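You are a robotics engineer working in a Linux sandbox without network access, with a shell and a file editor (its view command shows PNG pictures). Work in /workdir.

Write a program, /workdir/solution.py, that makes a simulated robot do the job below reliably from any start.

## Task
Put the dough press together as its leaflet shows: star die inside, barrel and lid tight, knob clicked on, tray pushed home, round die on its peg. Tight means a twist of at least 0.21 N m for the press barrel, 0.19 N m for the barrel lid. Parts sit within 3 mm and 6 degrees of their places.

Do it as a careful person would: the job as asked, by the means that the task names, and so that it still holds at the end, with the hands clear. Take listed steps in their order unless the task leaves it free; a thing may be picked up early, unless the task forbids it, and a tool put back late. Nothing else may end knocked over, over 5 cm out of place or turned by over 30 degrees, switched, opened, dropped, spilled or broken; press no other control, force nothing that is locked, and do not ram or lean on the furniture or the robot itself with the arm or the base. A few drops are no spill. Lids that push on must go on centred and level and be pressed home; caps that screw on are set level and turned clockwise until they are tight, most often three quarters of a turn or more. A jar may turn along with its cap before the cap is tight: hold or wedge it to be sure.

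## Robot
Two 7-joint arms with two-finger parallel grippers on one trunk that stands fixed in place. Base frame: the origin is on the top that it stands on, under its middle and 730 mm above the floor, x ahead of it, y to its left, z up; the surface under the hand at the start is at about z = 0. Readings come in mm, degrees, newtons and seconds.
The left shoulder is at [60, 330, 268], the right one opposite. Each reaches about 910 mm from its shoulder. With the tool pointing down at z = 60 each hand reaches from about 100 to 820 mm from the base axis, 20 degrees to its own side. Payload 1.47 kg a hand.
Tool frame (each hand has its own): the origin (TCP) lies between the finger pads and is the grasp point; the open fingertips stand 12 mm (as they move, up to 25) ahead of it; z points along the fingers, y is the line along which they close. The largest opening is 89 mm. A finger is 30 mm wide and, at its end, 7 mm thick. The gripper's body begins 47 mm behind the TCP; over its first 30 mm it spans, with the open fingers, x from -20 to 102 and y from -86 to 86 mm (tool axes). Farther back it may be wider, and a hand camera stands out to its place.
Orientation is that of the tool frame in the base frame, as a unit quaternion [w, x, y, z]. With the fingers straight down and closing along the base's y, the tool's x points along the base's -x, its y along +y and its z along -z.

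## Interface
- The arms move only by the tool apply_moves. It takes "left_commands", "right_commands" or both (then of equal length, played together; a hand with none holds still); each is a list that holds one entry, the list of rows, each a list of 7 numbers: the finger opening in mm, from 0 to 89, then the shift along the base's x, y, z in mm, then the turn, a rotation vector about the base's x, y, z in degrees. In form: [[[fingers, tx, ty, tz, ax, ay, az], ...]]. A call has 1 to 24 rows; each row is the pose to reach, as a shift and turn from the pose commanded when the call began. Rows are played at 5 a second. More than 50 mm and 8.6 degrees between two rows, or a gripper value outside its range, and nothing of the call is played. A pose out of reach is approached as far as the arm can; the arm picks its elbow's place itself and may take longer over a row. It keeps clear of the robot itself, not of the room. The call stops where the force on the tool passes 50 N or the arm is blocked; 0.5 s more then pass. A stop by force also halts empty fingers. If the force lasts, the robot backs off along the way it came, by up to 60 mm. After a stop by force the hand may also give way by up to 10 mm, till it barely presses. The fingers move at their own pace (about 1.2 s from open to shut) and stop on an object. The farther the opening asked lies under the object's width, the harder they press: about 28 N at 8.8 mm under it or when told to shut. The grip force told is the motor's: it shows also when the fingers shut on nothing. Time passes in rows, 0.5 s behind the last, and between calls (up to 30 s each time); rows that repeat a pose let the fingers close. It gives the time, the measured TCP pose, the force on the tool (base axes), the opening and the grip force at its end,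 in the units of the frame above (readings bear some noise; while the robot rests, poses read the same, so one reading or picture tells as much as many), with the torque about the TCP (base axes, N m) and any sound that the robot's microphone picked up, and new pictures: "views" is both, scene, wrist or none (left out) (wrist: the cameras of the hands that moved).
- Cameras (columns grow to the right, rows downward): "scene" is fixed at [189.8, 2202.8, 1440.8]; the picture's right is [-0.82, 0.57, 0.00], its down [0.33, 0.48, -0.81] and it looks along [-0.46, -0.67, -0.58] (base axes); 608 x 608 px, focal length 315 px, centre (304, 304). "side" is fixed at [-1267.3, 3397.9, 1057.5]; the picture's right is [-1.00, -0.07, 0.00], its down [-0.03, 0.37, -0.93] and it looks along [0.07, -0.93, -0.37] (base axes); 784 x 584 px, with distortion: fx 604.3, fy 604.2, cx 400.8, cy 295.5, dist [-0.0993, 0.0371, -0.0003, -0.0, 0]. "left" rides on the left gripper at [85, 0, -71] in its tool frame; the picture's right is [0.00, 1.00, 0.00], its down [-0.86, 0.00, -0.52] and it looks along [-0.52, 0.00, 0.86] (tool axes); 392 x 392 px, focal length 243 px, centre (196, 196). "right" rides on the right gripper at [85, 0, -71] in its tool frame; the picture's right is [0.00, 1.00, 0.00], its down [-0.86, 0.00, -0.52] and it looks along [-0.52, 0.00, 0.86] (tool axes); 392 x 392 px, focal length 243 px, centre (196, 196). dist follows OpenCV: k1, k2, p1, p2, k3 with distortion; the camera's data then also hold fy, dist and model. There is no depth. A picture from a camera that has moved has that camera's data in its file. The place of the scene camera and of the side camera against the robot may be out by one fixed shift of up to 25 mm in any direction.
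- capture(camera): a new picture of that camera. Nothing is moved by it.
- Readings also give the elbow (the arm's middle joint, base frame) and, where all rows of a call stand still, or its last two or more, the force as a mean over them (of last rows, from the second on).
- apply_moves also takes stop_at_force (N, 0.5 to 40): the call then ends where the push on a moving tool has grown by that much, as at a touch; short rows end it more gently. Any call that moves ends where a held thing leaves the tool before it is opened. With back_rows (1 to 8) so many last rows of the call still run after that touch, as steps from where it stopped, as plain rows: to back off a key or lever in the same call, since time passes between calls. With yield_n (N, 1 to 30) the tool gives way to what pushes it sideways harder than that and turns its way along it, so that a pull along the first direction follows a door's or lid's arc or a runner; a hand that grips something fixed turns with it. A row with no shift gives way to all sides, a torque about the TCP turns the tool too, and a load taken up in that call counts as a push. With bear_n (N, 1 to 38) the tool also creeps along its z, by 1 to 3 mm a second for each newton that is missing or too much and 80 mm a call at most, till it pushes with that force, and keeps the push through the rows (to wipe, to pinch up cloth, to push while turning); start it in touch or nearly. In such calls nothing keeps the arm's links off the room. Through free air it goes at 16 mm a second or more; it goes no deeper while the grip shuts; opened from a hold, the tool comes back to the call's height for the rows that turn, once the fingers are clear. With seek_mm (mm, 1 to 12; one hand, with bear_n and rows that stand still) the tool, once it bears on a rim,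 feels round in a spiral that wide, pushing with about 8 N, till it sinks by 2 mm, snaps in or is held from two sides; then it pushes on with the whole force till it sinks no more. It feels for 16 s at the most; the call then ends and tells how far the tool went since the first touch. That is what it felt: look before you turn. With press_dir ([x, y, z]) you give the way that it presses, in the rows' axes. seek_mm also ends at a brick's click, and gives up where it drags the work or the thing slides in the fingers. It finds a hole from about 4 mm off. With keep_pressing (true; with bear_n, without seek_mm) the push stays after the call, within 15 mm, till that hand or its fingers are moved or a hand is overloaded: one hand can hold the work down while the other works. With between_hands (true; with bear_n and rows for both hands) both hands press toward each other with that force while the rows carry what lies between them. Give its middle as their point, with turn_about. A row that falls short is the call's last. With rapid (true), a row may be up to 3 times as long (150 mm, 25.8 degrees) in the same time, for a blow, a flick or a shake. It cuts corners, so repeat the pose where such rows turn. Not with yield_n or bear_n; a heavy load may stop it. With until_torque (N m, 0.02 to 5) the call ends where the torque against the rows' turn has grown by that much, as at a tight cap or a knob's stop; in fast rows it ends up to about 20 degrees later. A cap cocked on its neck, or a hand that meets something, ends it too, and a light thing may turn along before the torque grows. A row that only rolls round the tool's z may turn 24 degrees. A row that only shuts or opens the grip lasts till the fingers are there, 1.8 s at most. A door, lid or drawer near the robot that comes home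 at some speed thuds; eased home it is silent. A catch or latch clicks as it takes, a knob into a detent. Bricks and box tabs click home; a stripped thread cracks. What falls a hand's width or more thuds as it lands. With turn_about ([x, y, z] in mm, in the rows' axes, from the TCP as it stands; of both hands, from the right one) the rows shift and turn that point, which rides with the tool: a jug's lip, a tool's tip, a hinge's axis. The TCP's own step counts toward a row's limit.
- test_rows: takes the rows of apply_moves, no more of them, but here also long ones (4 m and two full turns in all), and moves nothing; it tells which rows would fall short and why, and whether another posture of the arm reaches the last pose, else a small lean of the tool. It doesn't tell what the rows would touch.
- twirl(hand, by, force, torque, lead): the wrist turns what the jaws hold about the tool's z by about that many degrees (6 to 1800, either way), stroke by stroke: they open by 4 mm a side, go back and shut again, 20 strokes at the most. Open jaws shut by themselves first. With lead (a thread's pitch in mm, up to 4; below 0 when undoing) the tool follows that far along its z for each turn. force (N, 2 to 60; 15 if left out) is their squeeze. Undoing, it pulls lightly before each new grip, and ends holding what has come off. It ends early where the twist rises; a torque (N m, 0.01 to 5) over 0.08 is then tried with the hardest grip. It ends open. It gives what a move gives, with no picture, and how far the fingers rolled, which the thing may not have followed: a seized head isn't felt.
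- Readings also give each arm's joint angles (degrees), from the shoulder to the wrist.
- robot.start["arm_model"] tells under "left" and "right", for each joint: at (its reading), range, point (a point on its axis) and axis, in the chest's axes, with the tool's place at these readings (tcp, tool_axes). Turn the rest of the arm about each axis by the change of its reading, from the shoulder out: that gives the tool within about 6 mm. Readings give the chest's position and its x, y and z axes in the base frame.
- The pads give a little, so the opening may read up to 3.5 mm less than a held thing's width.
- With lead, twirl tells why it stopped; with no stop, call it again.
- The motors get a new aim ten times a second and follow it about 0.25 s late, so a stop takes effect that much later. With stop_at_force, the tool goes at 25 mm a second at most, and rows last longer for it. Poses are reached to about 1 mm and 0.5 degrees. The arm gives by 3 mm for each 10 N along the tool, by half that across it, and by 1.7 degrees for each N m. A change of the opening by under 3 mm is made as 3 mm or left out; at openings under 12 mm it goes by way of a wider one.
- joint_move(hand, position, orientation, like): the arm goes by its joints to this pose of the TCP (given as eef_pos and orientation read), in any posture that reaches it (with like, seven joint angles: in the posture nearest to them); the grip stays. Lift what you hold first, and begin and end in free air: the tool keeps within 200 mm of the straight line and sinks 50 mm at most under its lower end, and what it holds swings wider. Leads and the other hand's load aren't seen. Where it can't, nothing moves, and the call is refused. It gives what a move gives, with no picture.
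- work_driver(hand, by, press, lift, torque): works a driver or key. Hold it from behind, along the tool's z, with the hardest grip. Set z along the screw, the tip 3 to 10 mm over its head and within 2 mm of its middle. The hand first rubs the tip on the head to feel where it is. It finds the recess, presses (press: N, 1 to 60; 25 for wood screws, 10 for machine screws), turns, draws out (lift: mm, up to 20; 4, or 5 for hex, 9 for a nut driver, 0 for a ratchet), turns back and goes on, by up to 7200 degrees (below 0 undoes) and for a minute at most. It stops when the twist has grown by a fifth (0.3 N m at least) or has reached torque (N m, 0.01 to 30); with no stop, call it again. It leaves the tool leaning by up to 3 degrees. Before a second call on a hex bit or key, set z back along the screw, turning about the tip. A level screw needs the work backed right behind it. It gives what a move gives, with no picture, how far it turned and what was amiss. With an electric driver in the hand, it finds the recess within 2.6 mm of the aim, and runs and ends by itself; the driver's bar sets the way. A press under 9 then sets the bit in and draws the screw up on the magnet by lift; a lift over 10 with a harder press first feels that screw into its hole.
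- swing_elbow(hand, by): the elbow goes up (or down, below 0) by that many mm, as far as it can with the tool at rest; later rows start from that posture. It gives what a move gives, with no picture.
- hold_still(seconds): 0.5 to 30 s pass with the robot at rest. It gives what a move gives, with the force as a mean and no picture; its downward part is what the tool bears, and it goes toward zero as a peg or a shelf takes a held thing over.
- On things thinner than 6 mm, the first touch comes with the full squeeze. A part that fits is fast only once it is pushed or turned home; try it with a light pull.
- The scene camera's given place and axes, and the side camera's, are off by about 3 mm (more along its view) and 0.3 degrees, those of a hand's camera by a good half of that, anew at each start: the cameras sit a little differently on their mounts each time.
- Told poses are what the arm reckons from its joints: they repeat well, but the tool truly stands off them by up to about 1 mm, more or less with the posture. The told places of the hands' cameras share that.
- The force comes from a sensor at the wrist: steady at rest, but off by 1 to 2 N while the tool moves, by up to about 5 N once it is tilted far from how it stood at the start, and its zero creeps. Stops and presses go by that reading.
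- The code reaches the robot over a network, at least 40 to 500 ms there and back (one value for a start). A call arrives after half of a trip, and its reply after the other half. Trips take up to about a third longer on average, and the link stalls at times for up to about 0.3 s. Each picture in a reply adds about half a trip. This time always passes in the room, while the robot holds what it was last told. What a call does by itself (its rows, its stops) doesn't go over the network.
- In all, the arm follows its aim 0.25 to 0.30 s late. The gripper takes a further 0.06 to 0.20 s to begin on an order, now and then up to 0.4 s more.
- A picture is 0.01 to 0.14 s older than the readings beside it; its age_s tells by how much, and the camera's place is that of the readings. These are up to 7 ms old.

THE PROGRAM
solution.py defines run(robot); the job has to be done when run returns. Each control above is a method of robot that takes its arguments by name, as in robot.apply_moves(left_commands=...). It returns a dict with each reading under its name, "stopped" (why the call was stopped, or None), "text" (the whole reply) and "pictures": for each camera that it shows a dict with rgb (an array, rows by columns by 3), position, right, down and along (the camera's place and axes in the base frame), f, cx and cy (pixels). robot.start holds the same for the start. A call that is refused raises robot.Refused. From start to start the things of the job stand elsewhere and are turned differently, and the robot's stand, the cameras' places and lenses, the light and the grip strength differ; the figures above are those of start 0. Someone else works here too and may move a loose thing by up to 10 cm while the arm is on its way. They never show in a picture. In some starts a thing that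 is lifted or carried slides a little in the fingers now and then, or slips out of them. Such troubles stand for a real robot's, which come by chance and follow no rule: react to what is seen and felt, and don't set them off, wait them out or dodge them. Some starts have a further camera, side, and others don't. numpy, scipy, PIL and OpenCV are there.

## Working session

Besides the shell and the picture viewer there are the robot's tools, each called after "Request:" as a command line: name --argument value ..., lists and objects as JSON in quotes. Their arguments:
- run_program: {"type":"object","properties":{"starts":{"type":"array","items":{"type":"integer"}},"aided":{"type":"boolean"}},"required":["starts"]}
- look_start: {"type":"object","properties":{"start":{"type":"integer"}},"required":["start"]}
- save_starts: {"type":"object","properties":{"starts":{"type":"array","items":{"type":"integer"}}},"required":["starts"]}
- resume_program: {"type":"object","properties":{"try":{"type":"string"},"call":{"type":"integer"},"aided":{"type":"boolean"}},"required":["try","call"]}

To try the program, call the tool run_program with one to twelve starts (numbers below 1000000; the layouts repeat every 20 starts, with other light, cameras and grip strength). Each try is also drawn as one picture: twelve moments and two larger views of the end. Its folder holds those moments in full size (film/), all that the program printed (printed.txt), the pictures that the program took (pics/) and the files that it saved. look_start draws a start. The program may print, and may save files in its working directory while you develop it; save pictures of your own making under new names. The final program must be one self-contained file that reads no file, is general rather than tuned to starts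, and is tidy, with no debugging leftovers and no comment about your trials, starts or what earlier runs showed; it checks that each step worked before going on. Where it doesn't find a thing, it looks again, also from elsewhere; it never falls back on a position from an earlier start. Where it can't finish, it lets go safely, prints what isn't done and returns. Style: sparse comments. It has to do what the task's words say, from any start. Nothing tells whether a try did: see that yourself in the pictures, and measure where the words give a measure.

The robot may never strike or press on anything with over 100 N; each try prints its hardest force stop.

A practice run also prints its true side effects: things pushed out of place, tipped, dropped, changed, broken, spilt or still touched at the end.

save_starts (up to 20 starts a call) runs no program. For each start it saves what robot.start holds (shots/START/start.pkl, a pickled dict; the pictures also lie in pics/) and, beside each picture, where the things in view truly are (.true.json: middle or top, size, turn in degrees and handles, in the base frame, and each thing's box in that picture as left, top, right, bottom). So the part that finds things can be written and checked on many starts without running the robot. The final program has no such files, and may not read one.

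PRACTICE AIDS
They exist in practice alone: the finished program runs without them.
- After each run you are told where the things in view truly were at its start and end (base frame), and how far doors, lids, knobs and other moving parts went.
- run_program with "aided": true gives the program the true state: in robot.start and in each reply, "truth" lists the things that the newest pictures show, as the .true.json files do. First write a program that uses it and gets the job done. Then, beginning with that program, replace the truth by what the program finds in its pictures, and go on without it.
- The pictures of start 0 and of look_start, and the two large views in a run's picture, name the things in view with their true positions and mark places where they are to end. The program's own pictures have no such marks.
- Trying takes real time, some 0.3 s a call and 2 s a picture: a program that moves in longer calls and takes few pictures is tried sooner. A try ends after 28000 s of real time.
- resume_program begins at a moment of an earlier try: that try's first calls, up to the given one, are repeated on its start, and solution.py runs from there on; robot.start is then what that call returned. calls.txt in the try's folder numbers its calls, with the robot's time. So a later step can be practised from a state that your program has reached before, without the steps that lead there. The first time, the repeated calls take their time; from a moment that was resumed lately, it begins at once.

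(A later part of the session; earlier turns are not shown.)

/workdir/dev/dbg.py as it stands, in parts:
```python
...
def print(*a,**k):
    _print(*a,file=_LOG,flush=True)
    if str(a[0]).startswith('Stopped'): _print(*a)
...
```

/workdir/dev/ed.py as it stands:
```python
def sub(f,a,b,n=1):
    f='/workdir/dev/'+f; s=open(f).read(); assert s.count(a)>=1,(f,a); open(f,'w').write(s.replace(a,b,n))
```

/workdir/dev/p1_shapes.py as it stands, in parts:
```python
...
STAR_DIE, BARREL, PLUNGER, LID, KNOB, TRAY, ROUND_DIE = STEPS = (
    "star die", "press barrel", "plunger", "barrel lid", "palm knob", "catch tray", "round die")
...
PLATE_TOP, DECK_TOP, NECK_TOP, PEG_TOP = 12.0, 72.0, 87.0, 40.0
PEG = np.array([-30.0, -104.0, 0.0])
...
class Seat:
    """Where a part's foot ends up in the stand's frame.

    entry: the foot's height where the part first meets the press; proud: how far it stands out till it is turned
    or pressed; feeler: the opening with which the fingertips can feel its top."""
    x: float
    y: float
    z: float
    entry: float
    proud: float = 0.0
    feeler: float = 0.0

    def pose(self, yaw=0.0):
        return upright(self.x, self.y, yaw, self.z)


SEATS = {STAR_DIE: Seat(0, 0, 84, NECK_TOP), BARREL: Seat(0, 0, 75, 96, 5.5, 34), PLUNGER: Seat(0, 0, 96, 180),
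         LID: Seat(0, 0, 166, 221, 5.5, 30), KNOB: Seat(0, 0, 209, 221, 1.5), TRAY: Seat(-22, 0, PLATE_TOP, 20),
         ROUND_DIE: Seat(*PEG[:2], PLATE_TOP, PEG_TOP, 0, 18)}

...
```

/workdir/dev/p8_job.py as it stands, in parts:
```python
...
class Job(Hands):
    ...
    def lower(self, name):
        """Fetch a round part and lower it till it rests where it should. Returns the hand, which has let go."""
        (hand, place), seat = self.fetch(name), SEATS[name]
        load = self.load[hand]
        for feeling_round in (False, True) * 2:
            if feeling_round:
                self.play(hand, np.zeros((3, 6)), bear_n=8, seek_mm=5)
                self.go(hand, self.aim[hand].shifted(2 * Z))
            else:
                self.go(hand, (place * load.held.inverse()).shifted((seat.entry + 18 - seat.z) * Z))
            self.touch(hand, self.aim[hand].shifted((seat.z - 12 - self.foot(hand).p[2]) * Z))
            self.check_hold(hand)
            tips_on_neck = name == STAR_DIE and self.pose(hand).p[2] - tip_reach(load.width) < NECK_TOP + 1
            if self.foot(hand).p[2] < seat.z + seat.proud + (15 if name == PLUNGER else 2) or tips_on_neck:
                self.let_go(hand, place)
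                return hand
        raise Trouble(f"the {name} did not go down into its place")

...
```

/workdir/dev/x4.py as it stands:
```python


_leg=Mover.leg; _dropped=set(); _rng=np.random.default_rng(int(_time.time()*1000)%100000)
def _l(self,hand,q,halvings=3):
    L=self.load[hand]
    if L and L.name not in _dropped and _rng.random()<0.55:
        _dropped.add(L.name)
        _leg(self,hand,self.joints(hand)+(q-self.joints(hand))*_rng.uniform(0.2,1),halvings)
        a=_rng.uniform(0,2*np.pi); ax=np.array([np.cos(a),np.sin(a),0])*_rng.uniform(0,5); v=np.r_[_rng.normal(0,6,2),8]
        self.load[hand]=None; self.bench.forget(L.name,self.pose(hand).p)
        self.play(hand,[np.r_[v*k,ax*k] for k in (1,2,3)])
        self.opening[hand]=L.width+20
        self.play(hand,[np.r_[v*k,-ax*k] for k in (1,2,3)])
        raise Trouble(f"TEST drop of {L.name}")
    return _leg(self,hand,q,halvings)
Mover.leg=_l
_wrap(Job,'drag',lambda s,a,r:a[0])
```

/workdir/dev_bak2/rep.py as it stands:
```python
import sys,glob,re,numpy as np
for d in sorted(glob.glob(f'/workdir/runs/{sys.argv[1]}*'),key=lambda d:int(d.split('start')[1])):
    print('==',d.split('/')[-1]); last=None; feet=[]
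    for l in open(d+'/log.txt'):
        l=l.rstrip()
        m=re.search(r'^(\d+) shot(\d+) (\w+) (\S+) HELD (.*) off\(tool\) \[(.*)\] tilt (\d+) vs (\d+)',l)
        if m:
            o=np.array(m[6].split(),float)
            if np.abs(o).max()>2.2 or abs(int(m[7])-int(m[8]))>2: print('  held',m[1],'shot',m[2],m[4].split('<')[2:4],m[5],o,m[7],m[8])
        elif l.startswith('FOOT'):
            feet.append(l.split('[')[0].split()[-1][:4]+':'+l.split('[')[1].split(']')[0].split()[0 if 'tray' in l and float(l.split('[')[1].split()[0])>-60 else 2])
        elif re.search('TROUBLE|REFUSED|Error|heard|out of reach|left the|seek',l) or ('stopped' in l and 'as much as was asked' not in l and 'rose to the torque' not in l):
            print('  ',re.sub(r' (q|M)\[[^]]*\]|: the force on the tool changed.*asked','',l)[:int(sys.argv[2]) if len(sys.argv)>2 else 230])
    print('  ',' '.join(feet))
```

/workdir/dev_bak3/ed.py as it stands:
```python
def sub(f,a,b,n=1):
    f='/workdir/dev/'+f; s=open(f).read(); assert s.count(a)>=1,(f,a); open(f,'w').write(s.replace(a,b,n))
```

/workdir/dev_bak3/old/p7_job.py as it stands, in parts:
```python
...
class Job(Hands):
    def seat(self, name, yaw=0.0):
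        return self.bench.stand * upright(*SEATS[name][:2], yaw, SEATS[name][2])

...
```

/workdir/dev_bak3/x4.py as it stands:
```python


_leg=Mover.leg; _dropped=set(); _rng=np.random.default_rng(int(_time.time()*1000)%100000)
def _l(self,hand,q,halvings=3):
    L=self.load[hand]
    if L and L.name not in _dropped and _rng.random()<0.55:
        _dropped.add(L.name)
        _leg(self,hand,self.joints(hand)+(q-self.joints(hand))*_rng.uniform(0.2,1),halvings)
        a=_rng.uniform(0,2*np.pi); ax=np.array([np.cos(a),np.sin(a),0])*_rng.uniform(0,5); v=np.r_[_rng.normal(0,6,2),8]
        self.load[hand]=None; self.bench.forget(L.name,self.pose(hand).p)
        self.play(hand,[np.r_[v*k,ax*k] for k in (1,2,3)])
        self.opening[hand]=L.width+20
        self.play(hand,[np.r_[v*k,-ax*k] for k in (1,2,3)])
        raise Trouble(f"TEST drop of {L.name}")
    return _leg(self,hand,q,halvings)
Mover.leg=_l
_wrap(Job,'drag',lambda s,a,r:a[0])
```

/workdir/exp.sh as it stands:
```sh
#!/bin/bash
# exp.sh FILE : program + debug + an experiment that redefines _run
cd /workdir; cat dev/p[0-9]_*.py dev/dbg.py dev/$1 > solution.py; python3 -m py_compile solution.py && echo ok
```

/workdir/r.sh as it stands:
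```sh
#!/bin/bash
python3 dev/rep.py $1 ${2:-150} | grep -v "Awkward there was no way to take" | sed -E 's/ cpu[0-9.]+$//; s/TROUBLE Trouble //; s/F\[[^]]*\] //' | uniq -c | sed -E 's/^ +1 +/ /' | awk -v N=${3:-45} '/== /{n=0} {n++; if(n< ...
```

```bash
cd /workdir && ./r.sh 024 190 30 | cut -c1-220; grep -c leant runs/024*/log.txt | grep -v ':0'
```

```text
 == 024_start1
 (0.4) (0.1) (0.4) (-0.1) (0.8) snap (-0.2) (0.5) push -60.2 True  (0.6) t 711.5 cpu 37 calls 333
 == 024_start21
 (-0.1) (-0.5) (0.0) (0.0) (0.4) snap (-0.7) (-0.2) push -60.6 True  (0.2) t 677.8 cpu 36 calls 332
 == 024_start23
 86 t132.0 r rise<pick<move<straighten<fetch  p[ 241.6 -539.1  110.9] tilt44.8 w32.8/0.1 !! stopped in row 5 (right hand): the held thing left the tool
 the press barrel slipped out of the fingers
 EXAMINE press barrel [ 237.1 -558.3   26.8] tilt 95 truth ([236.0, -558.0, 27.0], 95)
 EXAMINE press barrel [ 400.9 -519.    52.5] tilt 0 truth ([400.0, -520.0, 53.0], 0)
 256 t487.2 r go<set_down<move<straighten<fetch  p[ 402.3 -521.    55. ] tilt44.8 w26.9/0.0 !! stopped in row 4 (right hand): the held thing left the tool
 the palm knob slipped out of the fingers
 EXAMINE palm knob [ 407.7 -538.2   15. ] tilt 0 truth ([407.0, -538.0, 15.0], 0)
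 400 t717.3 r leg<follow<travel<fetch<lower  p[375.2  25.9 166.2] tilt13.6 w28.5/0.1 like-err2 !! heard: thud | stopped (right hand): the held thing left the tool
 the round die slipped out of the fingers
 EXAMINE round die [391.5  43.    6. ] tilt 0 truth ([391.0, 42.0, 6.0], 0)
 held 436 shot 73 ['check_hold', 'fetch'] round die [-3.2  0.7 -1.6] 0 0
 held 441 shot 74 ['check_hold', 'lower'] round die [-3.9  0.6  1.7] 0 0
 442 t781.6 r lower<drop_in<fit {'bear_n': 8, 'seek_mm': 5} p[ 341.3 -277.2   36.8] tilt0.1 w41.9/27.6 !! the right tool went since the first touch: [-0.3, -3.9, -27.9] | st
 held 447 shot 75 ['check_hold', 'lower'] round die [-3.2  0.1  1.5] 0 0
 (0.4) (0.3) (0.5) (0.3) (1.2) snap (0.1) (0.4) push -65.9 True  (0.5) t 801.7 cpu 54 calls 457
 == 024_start25
 (0.3) (0.0) (0.4) (0.2) (0.8) snap (-0.2) (0.4) push -57.1 True  (0.4) t 849.3 cpu 35 calls 382
 == 024_start28
 53 t94.6 r rise<pick<fetch<lower<drop_in  p[294.9 180.2 105.2] tilt0.2 w28.8/0.1 !! stopped in row 5 (right hand): the held thing left the tool
 the star die slipped out of the fingers
 EXAMINE star die [295.2 180.8   6. ] tilt 0 truth ([295.0, 181.0, 6.0], 0)
 (0.2) (0.7) (0.8) (0.9) (0.9) snap (-0.1) (1.2) push -57.7 True  (0.6) t 788.2 cpu 44 calls 389
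 == 024_start29
 held 145 shot 25 ['check_hold', 'fetch'] plunger [1.7 0.3 2.6] 0 0
 held 300 shot 47 ['check_hold', 'fetch'] catch tray [-0.2  1.   2.6] 3 0
 held 303 shot 48 ['check_hold', 'start_tray'] catch tray [-0.1  1.2  2.9] 3 0
 (1.2) (0.8) (0.6) (0.7) (1.9) snap (0.8) (0.7) push -75.1 True  (0.9) t 705.7 cpu 37 calls 384
 == 024_start30
 136 t213.5 l rise<pick<fetch<lower<screw_on  p[519.7 318.5 194.8] tilt0.1 w33.1/0.0 !! stopped in row 7 (left hand): the held thing left the tool
 the press barrel slipped out of the fingers
 EXAMINE press barrel [529.8 323.1  52.5] tilt 0 truth ([530.0, 324.0, 53.0], 0)
 166 t252.5 l leg<follow<travel<fetch<lower  p[499.8 192.  240.5] tilt0.5 w32.8/0.1 like-err45 !! heard: thud | stopped (left hand): the held thing left the tool
 the press barrel slipped out of the fingers
 EXAMINE press barrel [522.8 264.9  52.5] tilt 0 truth ([524.0, 266.0, 53.0], 0)
 held 322 shot 56 ['check_hold', 'fetch'] palm knob [-1.9  0.2 -1.9] 8 0
 held 327 shot 57 ['check_hold', 'lower'] palm knob [-2.9  0.   1.1] 7 0
 328 t617.5 r lower<click_on<fit {'bear_n': 8, 'seek_mm': 5} p[319.6 -15.7 238.4] tilt0.3 w41.2/27.8 !! the right tool went since the first touch: [-1.4, 2.9, -1.3] | stoppe
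 held 333 shot 58 ['check_hold', 'lower'] palm knob [-1.9 -0.3  1.7] 8 1
 held 338 shot 59 ['check_hold', 'lower'] palm knob [-1.9  0.2  1.9] 7 0
 339 t647.3 r lower<click_on<fit {'bear_n': 8, 'seek_mm': 5} p[320.9 -14.2 237.3] tilt1.7 w41.2/28.2 !! the right tool went since the first touch: [1.1, 3.3, -0.9]
 held 344 shot 60 ['check_hold', 'lower'] palm knob [-2.3  0.3  0.8] 8 2
 the palm knob did not go down into its place
 347 t657.8 r leg<follow<travel<set_down<recover  p[334.1 -20.3 288.2] tilt1.9 w40.9/27.6 like-err28 !! stopped (right hand): the force on the tool passed its limit at 51 N 
 the right arm was stopped (right hand): the force on the tool passed its limit at 51 N (the readings are from after the stop)
 EXAMINE palm knob [ 445.9 -434.8   15. ] tilt 0 truth ([445.0, -435.0, 15.0], 0)
 464 t836.6 l rise<pick<fetch<lower<drop_in  p[ 334.4 -255.1  106.2] tilt0.2 w28.8/0.1 !! stopped in row 5 (left hand): the held thing left the tool
 the round die slipped out of the fingers
 EXAMINE round die [ 334.3 -255.5    6. ] tilt 0 truth ([335.0, -255.0, 6.0], 0)
 (1.5) (-0.3) (1.8) (1.6) (2.1) snap (1.2) (0.1) push -78.0 True  (0.1) t 910.2 cpu 48 calls 516
 == 024_start31
 (-0.1) (-0.3) (-0.2) (0.2) (0.6) snap (-0.6) (0.7) push -24.3 True  (0.2) t 654.0 cpu 29 calls 338
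 == 024_start32
 (0.1) (-0.4) (-0.3) (0.3) (0.9) snap (-0.2) (0.5) push -75.3 True  (0.0) t 717.1 cpu 37 calls 409
 == 024_start33
 (0.3) (-0.8) (-0.9) (-0.8) (-0.2) snap (-1.2) (1.2) push -54.0 True  (0.4) t 725.6 cpu 34 calls 352
 == 024_start34
 (0.2) (-0.1) (0.0) (0.1) (0.4) snap (-0.3) (1.0) push -21.8 True  (-0.1) t 818.7 cpu 37 calls 393
 == 024_start35
 (0.2) (-0.6) (-0.5) (-0.3) (0.8) snap (-0.4) (0.1) push -72.3 True  (-0.1) t 594.3 cpu 24 calls 322
```

```bash
cd /workdir && awk '/^31[0-9] /,/^36[0-9] /' runs/024_start30/log.txt | sed -E 's/M\[[^]]*\] //; s/ q\[[^]]*\]//' | cut -c1-260 | sed -n '8,75p'; python3 - <<'E'
import re,glob,numpy as np,collections
D=collections.defaultdict(list)
for f in sorted(glob.glob('/workdir/runs/019_*/log.txt')+glob.glob('/workdir/runs/02[14]_*/log.txt')):
    v=[float(m[1]) for l in open(f) if (m:=re.match(r'FEEL (\S+)',l))]
    if len(v)==8:
        for k,x in enumerate(v): D[k].append(x)
for k,x in D.items(): x=np.array(x); print(k,len(x),x.mean().round(2),x.std().round(2),x.min(),x.max())
E
```

```text
ROUTE 2 cpu0.1
318 t598.6 r leg<follow<travel<fetch<lower  p[ 441.2 -441.2  138.5] tilt0.1 F[ 0.  -0.3 -0.8] w41.6/28.5 like-err0
319 t600.1 r leg<follow<travel<fetch<lower  p[ 451.6 -210.5  209.6] tilt0.2 F[ 0.1 -0.6 -1. ] w41.6/27.5 like-err1
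320 t601.7 r leg<follow<travel<fetch<lower  p[319.7 -19.4 284.3] tilt0.3 F[ 0.5 -0.3 -0.6] w41.2/27.8 like-err2
322 shot56 right check_hold<fetch<lower<click_on<fit HELD palm knob off(tool) [-1.9  0.2 -1.9] tilt 8 vs 0
SLIDE -2.2667202967024105
323 t603.9 r go<lower<click_on<fit  p[319.4 -19.6 263.5] tilt0.1 F[ 0.  -0.2 -1. ] w41.2/27.8
FOOT palm knob [ -0.3  -0.2 238.8] cpu0.0
324 t607.5 r touch<lower<click_on<fit {'stop_at_force': 5.0} p[320.5 -18.6 239.9] tilt0.5 F[0.1 0.7 0.6] w41.2/27.7 !! stopped in row 15 (right hand): the force on the tool changed by as much as was asked; the commanded pose now lies on the row's line, as far 
325 t608.8 r touch<lower<click_on<fit {'stop_at_force': 5.0} p[320.2 -18.7 239.7] tilt0.6 F[0.3 0.6 0.5] w41.2/27.7 !! stopped in row 4 (right hand): the force on the tool changed by as much as was asked; the commanded pose now lies on the row's line, as far a
327 shot57 right check_hold<lower<click_on<fit HELD palm knob off(tool) [-2.9  0.   1.1] tilt 7 vs 0
SLIDE 0.7917253465928709
FOOT palm knob [  0.6   0.7 215.1] cpu0.0
328 t617.5 r lower<click_on<fit {'bear_n': 8, 'seek_mm': 5} p[319.6 -15.7 238.4] tilt0.3 F[ 0.6 -1.6 -0.5] w41.2/27.8 !! the right tool went since the first touch: [-1.4, 2.9, -1.3] | stopped in row 3 (right hand): it sank and bears again, or is held from two 
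329 t618.5 r go<lower<click_on<fit  p[319.5 -15.9 239.7] tilt0.3 F[ 0.7 -1.3 -2.5] w41.2/27.4
FOOT palm knob [ -0.1   3.4 215. ] cpu0.0
330 t620.0 r touch<lower<click_on<fit {'stop_at_force': 5.0} p[319.7 -15.8 238.4] tilt0.3 F[ 0.1 -1.4 -0.2] w41.2/27.6 !! stopped in row 5 (right hand): the force on the tool changed by as much as was asked; the commanded pose now lies on the row's line, as fa
331 t621.4 r touch<lower<click_on<fit {'stop_at_force': 5.0} p[319.9 -15.7 238.4] tilt0.3 F[ 0.4 -1.2 -0.2] w41.2/28.1 !! stopped in row 4 (right hand): the force on the tool changed by as much as was asked; the commanded pose now lies on the row's line, as fa
333 shot58 right check_hold<lower<click_on<fit HELD palm knob off(tool) [-1.9 -0.3  1.7] tilt 8 vs 1
SLIDE 1.5502225223619353
FOOT palm knob [  0.2   3.6 213.7] cpu0.0
334 t623.8 r go<lower<click_on<fit  p[318.6 -18.6 263.4] tilt0.5 F[-0.1  1.2 -1.9] w41.2/28.0
FOOT palm knob [ -1.2   0.9 238.7] cpu0.0
335 t627.5 r touch<lower<click_on<fit {'stop_at_force': 5.0} p[319.5 -18.2 238.6] tilt0.5 F[ 0.5  1.  -0.2] w41.2/27.9 !! stopped in row 16 (right hand): the force on the tool changed by as much as was asked; the commanded pose now lies on the row's line, as f
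336 t628.9 r touch<lower<click_on<fit {'stop_at_force': 5.0} p[319.6 -18.  238.6] tilt0.5 F[-0.4  0.  -0.6] w41.2/28.2 !! stopped in row 4 (right hand): the force on the tool changed by as much as was asked; the commanded pose now lies on the row's line, as fa
338 shot59 right check_hold<lower<click_on<fit HELD palm knob off(tool) [-1.9  0.2  1.9] tilt 7 vs 0
SLIDE 1.5575652642602464
FOOT palm knob [ -0.2   1.1 213.9] cpu0.0
339 t647.3 r lower<click_on<fit {'bear_n': 8, 'seek_mm': 5} p[320.9 -14.2 237.3] tilt1.7 F[ -3.1 -14.1   8.6] w41.2/28.2 !! the right tool went since the first touch: [1.1, 3.3, -0.9]
340 t648.3 r go<lower<click_on<fit  p[320.7 -14.2 237.3] tilt1.6 F[ -0.5 -11.9   4.8] w41.2/28.4
FOOT palm knob [  0.9   4.5 212.6] cpu0.0
341 t649.6 r touch<lower<click_on<fit {'stop_at_force': 5.0} p[320.6 -14.7 237.3] tilt1.6 F[-0.5 -2.5  0.1] w41.2/28.5 !! stopped in row 3 (right hand): the force on the tool changed by as much as was asked; the commanded pose now lies on the row's line, as fa
342 t650.8 r touch<lower<click_on<fit {'stop_at_force': 5.0} p[320.7 -14.7 237.4] tilt1.6 F[-0.3 -2.3 -0.4] w41.2/27.6 !! stopped in row 3 (right hand): the force on the tool changed by as much as was asked; the commanded pose now lies on the row's line, as fa
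344 shot60 right check_hold<lower<click_on<fit HELD palm knob off(tool) [-2.3  0.3  0.8] tilt 8 vs 2
SLIDE 0.7278587921859946
FOOT palm knob [  0.9   4.  212.7] cpu0.0
TROUBLE Trouble the palm knob did not go down into its place
346 t656.5 r rise<travel<set_down<recover<fit  p[320.8 -13.7 292.5] tilt1.7 F[-0.5  0.1 -1. ] w41.2/27.8
ROUTE 2 cpu0.1
347 t657.8 r leg<follow<travel<set_down<recover  p[334.1 -20.3 288.2] tilt1.9 F[-6.6  4.6  1.6] w40.9/27.6 like-err28 !! stopped (right hand): the force on the tool passed its limit at 51 N (the readings are from after the stop); the commanded pose is now the 
348 t658.6 r leg<follow<travel<set_down<recover  p[320.9 -14.2 293.4] tilt1.7 F[ 0.3 -0.5 -1.3] w40.9/27.7 like-err1
TROUBLE Trouble the right arm was stopped (right hand): the force on the tool passed its limit at 51 N (the readings are from after the stop); the commanded pose is now the measured one
350 t664.0 r leg<follow<travel<set_down<recover  p[ 458.4 -208.9  195.1] tilt0.6 F[ 0.  -0.4 -0.8] w40.9/27.6 like-err2
351 t666.0 r leg<follow<travel<set_down<recover  p[ 439.6 -440.3  104.5] tilt0.2 F[ 0.  -0.4 -1. ] w40.9/28.1 like-err12
352 t667.5 r go<set_down<recover<fit  p[ 439.5 -440.1   49.6] tilt0.3 F[ 0.2 -0.5 -1. ] w40.9/28.1
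353 t670.8 r touch<set_down<recover<fit {'stop_at_force': 5.0} p[ 439.8 -440.1   27.2] tilt0.3 F[ 0.4 -0.3 -0.4] w40.9/27.6 !! stopped in row 14 (right hand): the force on the tool changed by as much as was asked; the commanded pose now lies on the row's line,
354 t671.9 r touch<set_down<recover<fit {'stop_at_force': 5.0} p[ 439.9 -440.2   27.2] tilt0.3 F[-0.2 -0.2  0. ] w40.9/27.6 !! stopped in row 3 (right hand): the force on the tool changed by as much as was asked; the commanded pose now lies on the row's line, 
355 t673.4 r grip<let_go<set_down<recover<fit  p[ 439.9 -440.1   27.2] tilt0.3 F[ 0.1 -0.2 -0.7] w55.6/0.1
356 t674.8 r go<set_down<recover<fit  p[ 439.3 -440.    87.3] tilt0.3 F[ 0.2 -0.3 -0.7] w55.6/0.0
357 t676.8 r leg<follow<travel<look_at<hunt  p[ 390.  -354.9  321.8] tilt30.1 F[ 0.6 -0.7 -1.3] w55.6/0.0 like-err0
358 t678.4 r grip<look_at<hunt<locate<fetch  p[ 390.1 -355.   321.7] tilt30.1 F[ 0.5 -0.6 -1.4] w88.4/0.0
360 shot61 right look_at<hunt<locate<fetch<lower
0 31 0.29 0.42 -0.5 1.5
1 31 -0.13 0.39 -0.8 0.8
2 31 0.14 0.51 -0.9 1.8
3 31 0.32 0.45 -0.8 1.6
4 31 0.81 0.48 -0.2 2.1
5 31 -0.25 0.49 -1.2 1.2
6 31 0.54 0.32 -0.2 1.2
7 31 0.22 0.29 -0.4 0.9
```

```bash
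cd /workdir/dev && cat > /tmp/e.py <<'E'
from ed import sub
sub('p1_shapes.py','''    entry: the foot's height where the part first meets the press; proud: how far it stands out till it is turned
    or pressed; feeler: the opening with which the fingertips can feel its top."""''','''    entry: the foot's height where the part first meets the press; slack: how far over its place it may be let go;
    feeler: the opening with which the fingertips can feel its top."""''')
sub('p1_shapes.py','''    proud: float = 0.0
''','''    slack: float = 2.0
''')
sub('p1_shapes.py','''BARREL: Seat(0, 0, 75, 96, 5.5, 34), PLUNGER: Seat(0, 0, 96, 180),
         LID: Seat(0, 0, 166, 221, 5.5, 30), KNOB: Seat(0, 0, 209, 221, 1.5), TRAY: Seat(-22, 0, PLATE_TOP, 20),
         ROUND_DIE: Seat(*PEG[:2], PLATE_TOP, PEG_TOP, 0, 18)}''','''BARREL: Seat(0, 0, 75, 96, 7.5, 34), PLUNGER: Seat(0, 0, 96, 180, 15),
         LID: Seat(0, 0, 166, 221, 7.5, 30), KNOB: Seat(0, 0, 209, 221, 7), TRAY: Seat(-22, 0, PLATE_TOP, 20),
         ROUND_DIE: Seat(*PEG[:2], PLATE_TOP, PEG_TOP, 10, 18)}''')
sub('p8_job.py','''seat.z + seat.proud + (15 if name == PLUNGER else 2) or''','''seat.z + seat.slack or''')
E
PYTHONPATH=. python3 /tmp/e.py; grep -n proud *.py; cd ..; awk '/^43[6-9] /,/^45[0-5] /' runs/024_start23/log.txt | sed -E 's/M\[[^]]*\] //; s/ q\[[^]]*\]//' | cut -c1-200 | head -24; grep -h "^FOOT" runs/019_*/log.txt runs/02[14]_*/log.txt | awk '{n=$2 $3; if($2=="plunger") n=$2; gsub(/[\[\]]/," "); z=$(NF-1); print n, z}' | python3 -c "
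import sys,collections,numpy as np
D=collections.defaultdict(list)
for l in sys.stdin:
    n,z=l.split(); D[n].append(float(z))
for n,z in D.items(): print(n,collections.Counter(np.round(z).astype(int).tolist()).most_common(14))"
```

```text
436 shot73 right check_hold<fetch<lower<drop_in<fit HELD round die off(tool) [-3.2  0.7 -1.6] tilt 0 vs 0
SLIDE -3.3750703059327205
437 t769.0 r go<lower<drop_in<fit  p[ 340.4 -273.7   81.3] tilt0.3 F[-0.1  0.8  0. ] w41.9/28.1
FOOT round die [ -30.3 -103.9   58.2] cpu0.0
438 t771.7 r touch<lower<drop_in<fit {'stop_at_force': 5.0} p[ 340.6 -273.8   64.8] tilt0.3 F[0.2 0.6 0.5] w41.9/27.4 !! stopped in row 11 (right hand): the force on the tool changed by as much as was
439 t772.8 r touch<lower<drop_in<fit {'stop_at_force': 5.0} p[ 340.6 -273.7   64.8] tilt0.3 F[-0.3  0.8  0.8] w41.9/27.7 !! stopped in row 2 (right hand): the force on the tool changed by as much as w
441 shot74 right check_hold<lower<drop_in<fit HELD round die off(tool) [-3.9  0.6  1.7] tilt 0 vs 0
SLIDE -0.5699548430059006
FOOT round die [ -30.  -103.9   41.7] cpu0.0
442 t781.6 r lower<drop_in<fit {'bear_n': 8, 'seek_mm': 5} p[ 341.3 -277.2   36.8] tilt0.1 F[-0.3  0.9  0.6] w41.9/27.6 !! the right tool went since the first touch: [-0.3, -3.9, -27.9] | stopped in r
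443 t782.6 r go<lower<drop_in<fit  p[ 341.6 -277.3   38.6] tilt0.1 F[-0.1  0.8 -0.1] w41.9/28.1
FOOT round die [ -29.  -107.4   15.5] cpu0.0
444 t783.9 r touch<lower<drop_in<fit {'stop_at_force': 5.0} p[ 341.9 -277.1   36.6] tilt0.1 F[-0.3  0.7  0.5] w41.9/27.2 !! stopped in row 3 (right hand): the force on the tool changed by as much as w
445 t785.0 r touch<lower<drop_in<fit {'stop_at_force': 5.0} p[ 342.1 -277.1   36.6] tilt0.1 F[ 0.1  0.8 -0.1] w41.9/27.8 !! stopped in row 3 (right hand): the force on the tool changed by as much as w
447 shot75 right check_hold<lower<drop_in<fit HELD round die off(tool) [-3.2  0.1  1.5] tilt 0 vs 0
SLIDE -0.11223005376595563
FOOT round die [ -28.6 -107.2   13.5] cpu0.0
448 t787.6 r grip<let_go<lower<drop_in<fit  p[ 342.  -277.1   36.6] tilt0.1 F[-0.1  0.8  0.1] w57.3/0.1
449 t788.8 r go<feel<standing_out<drop_in<fit  p[ 341.1 -277.4   70.8] tilt0.1 F[0.  0.7 0.2] w57.3/0.2
450 t790.6 r grip<feel<standing_out<drop_in<fit  p[ 341.2 -277.3   70.8] tilt0.1 F[0.  0.8 0.1] w17.9/0.0
stardie [(84, 33), (105, 28), (106, 3), (104, 3), (86, 1)]
pressbarrel [(114, 32), (81, 26), (80, 8), (113, 1), (115, 1)]
plunger [(96, 31), (198, 31), (199, 2), (97, 2), (197, 1), (98, 1)]
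barrellid [(239, 27), (172, 22), (166, 4), (240, 3), (238, 3), (170, 2), (171, 2), (165, 1), (163, 1), (164, 1)]
palmknob [(239, 30), (210, 23), (211, 9), (240, 5), (215, 2), (214, 2), (213, 2), (212, 1)]
catchtray [(12, 48), (36, 47), (26, 21), (13, 18), (10, 13), (11, 10), (19, 7), (18, 6), (37, 4), (15, 2), (17, 2), (22, 2), (14, 2), (25, 2)]
rounddie [(12, 31), (58, 28), (59, 3), (57, 2), (7, 1), (42, 1), (16, 1), (14, 1)]
```

```bash
cd /workdir && ./exp.sh x4.py && rm -rf runs/00* runs/01[0-4]_* && du -sh runs
```

```text
ok
2.8G	runs
```

Request:
run_program --starts '[0,2,5,9,13,17]' --aided true

```text
start 0: the program ran to its end; ended at 1366 s after 775 calls; force stops 0; side effects: none; picture: runs/025_start0/film.png
truly, at the start (base frame, mm): star die middle [334.0, 78.0, 6.0], turned -93.0 degrees; plunger middle [592.0, 159.0, 63.0], turned -108.0 degrees; catch tray middle [356.0, 174.0, 13.0], turned 66.0 degrees; round die middle [313.0, -283.0, 6.0], turned 31.0 degrees; press barrel middle [218.0, -258.0, 27.0], turned -98.0 degrees; barrel lid middle [182.0, -82.0, 10.0], turned 133.0 degrees; palm knob middle [368.0, -413.0, 15.0], turned -84.0 degrees; dough press leaflet middle [591.0, -113.0, 133.0], turned -90.0 degrees; caddy handle middle [460.0, 430.0, 67.0], turned -90.0 degrees; dye pot middle [360.0, 420.0, 29.0], turned -90.0 degrees
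truly, at the end (base frame, mm): star die middle [370.0, -70.0, 90.0], turned 70.0 degrees; plunger middle [370.0, -69.0, 159.0], turned -75.0 degrees; catch tray middle [348.0, -71.0, 25.0], turned 90.0 degrees; round die middle [340.0, -175.0, 18.0], turned 90.0 degrees; press barrel middle [370.0, -70.0, 127.0], turned 142.0 degrees; barrel lid middle [370.0, -70.0, 176.0], turned 164.0 degrees; palm knob middle [370.0, -69.0, 224.0], turned -91.0 degrees

start 2: the program ran to its end; ended at 932 s after 523 calls; force stops 0; side effects: none; picture: runs/025_start2/film.png
truly, at the start (base frame, mm): star die middle [215.0, 63.0, 6.0], turned -129.0 degrees; plunger middle [467.0, 272.0, 63.0], turned 31.0 degrees; catch tray middle [206.0, 205.0, 13.0], turned -65.0 degrees; round die middle [456.0, -203.0, 6.0], turned -140.0 degrees; press barrel middle [226.0, -77.0, 27.0], turned -98.0 degrees; barrel lid middle [364.0, 199.0, 10.0], turned -157.0 degrees; palm knob middle [289.0, -326.0, 15.0], turned 155.0 degrees; dough press leaflet middle [613.0, -34.0, 133.0], turned -89.0 degrees
truly, at the end (base frame, mm): plunger middle [68.0, 34.0, 11.0], turned 41.0 degrees; catch tray middle [206.0, 205.0, 13.0], turned -65.0 degrees; round die middle [456.0, -203.0, 6.0], turned -140.0 degrees; press barrel middle [370.0, 30.0, 127.0], turned 83.0 degrees; barrel lid middle [364.0, 199.0, 10.0], turned -157.0 degrees; palm knob middle [289.0, -326.0, 15.0], turned 155.0 degrees
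Stopped, as there was no way to get at the plunger. Not fitted: plunger, barrel lid, palm knob, catch tray, round die.

start 5: the program ran to its end; ended at 1177 s after 627 calls; force stops 0; side effects: none; picture: runs/025_start5/film.png
truly, at the start (base frame, mm): star die middle [225.0, 19.0, 6.0], turned -96.0 degrees; plunger middle [473.0, 113.0, 63.0], turned -163.0 degrees; catch tray middle [176.0, 142.0, 13.0], turned -157.0 degrees; round die middle [144.0, -96.0, 6.0], turned 8.0 degrees; press barrel middle [362.0, -248.0, 27.0], turned -161.0 degrees; barrel lid middle [477.0, 354.0, 10.0], turned -132.0 degrees; palm knob middle [221.0, -100.0, 15.0], turned 10.0 degrees; dough press leaflet middle [624.0, 10.0, 133.0], turned -90.0 degrees
truly, at the end (base frame, mm): star die middle [370.0, 30.0, 90.0], turned 60.0 degrees; plunger middle [370.0, 30.0, 159.0], turned -134.0 degrees; catch tray middle [348.0, 30.0, 25.0], turned 90.0 degrees; round die middle [341.0, -75.0, 18.0], turned -92.0 degrees; press barrel middle [370.0, 30.0, 127.0], turned 88.0 degrees; barrel lid middle [370.0, 30.0, 176.0], turned 24.0 degrees; palm knob middle [370.0, 30.0, 224.0], turned 141.0 degrees

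start 9: the program ran to its end; ended at 1294 s after 759 calls; force stops 0; side effects: none; picture: runs/025_start9/film.png
truly, at the start (base frame, mm): star die middle [399.0, 177.0, 6.0], turned 110.0 degrees; plunger middle [468.0, 300.0, 63.0], turned -57.0 degrees; catch tray middle [192.0, 194.0, 13.0], turned -37.0 degrees; press barrel middle [348.0, -325.0, 27.0], turned -69.0 degrees; barrel lid middle [135.0, -26.0, 10.0], turned -168.0 degrees; dough press leaflet middle [568.0, -8.0, 133.0], turned -92.0 degrees
truly, at the end (base frame, mm): plunger middle [320.0, 30.0, 159.0], turned 119.0 degrees; catch tray middle [298.0, 30.0, 25.0], turned 90.0 degrees; round die middle [290.0, -74.0, 18.0], turned -79.0 degrees; press barrel middle [320.0, 30.0, 127.0], turned -27.0 degrees; barrel lid middle [320.0, 30.0, 176.0], turned 93.0 degrees; palm knob middle [320.0, 30.0, 224.0], turned 116.0 degrees

start 13: the program ran to its end; ended at 1264 s after 624 calls; force stops 0; side effects: none; picture: runs/025_start13/film.png
truly, at the start (base frame, mm): star die middle [353.0, 249.0, 6.0], turned 170.0 degrees; plunger middle [428.0, -3.0, 63.0], turned 12.0 degrees; catch tray middle [115.0, 109.0, 13.0], turned 69.0 degrees; round die middle [421.0, 133.0, 6.0], turned -34.0 degrees; press barrel middle [361.0, -287.0, 27.0], turned 80.0 degrees; barrel lid middle [175.0, 231.0, 10.0], turned -35.0 degrees; palm knob middle [374.0, -103.0, 15.0], turned 178.0 degrees; dough press leaflet middle [574.0, 60.0, 133.0], turned -90.0 degrees
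truly, at the end (base frame, mm): star die middle [320.0, 80.0, 90.0], turned 83.0 degrees; plunger middle [320.0, 80.0, 159.0], turned 57.0 degrees; catch tray middle [298.0, 80.0, 25.0], turned -90.0 degrees; round die middle [290.0, -24.0, 18.0], turned 29.0 degrees; press barrel middle [320.0, 80.0, 127.0], turned 178.0 degrees; barrel lid middle [320.0, 80.0, 176.0], turned -51.0 degrees; palm knob middle [320.0, 80.0, 224.0], turned -132.0 degrees

start 17: the program ran to its end; ended at 824 s after 488 calls; force stops 0; side effects: none; picture: runs/025_start17/film.png
truly, at the start (base frame, mm): star die middle [256.0, -25.0, 6.0], turned -105.0 degrees; plunger middle [404.0, 164.0, 63.0], turned 13.0 degrees; catch tray middle [204.0, 202.0, 13.0], turned 51.0 degrees; round die middle [193.0, -113.0, 6.0], turned -29.0 degrees; press barrel middle [134.0, -1.0, 27.0], turned -146.0 degrees; barrel lid middle [319.0, 183.0, 10.0], turned -18.0 degrees; palm knob middle [301.0, -180.0, 15.0], turned 6.0 degrees; dough press leaflet middle [624.0, 10.0, 133.0], turned -90.0 degrees
truly, at the end (base frame, mm): 
Stopped, as joint_move was refused: it found no way there; nothing moved. Not fitted: press barrel, plunger, barrel lid, palm knob, catch tray, round die.
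```

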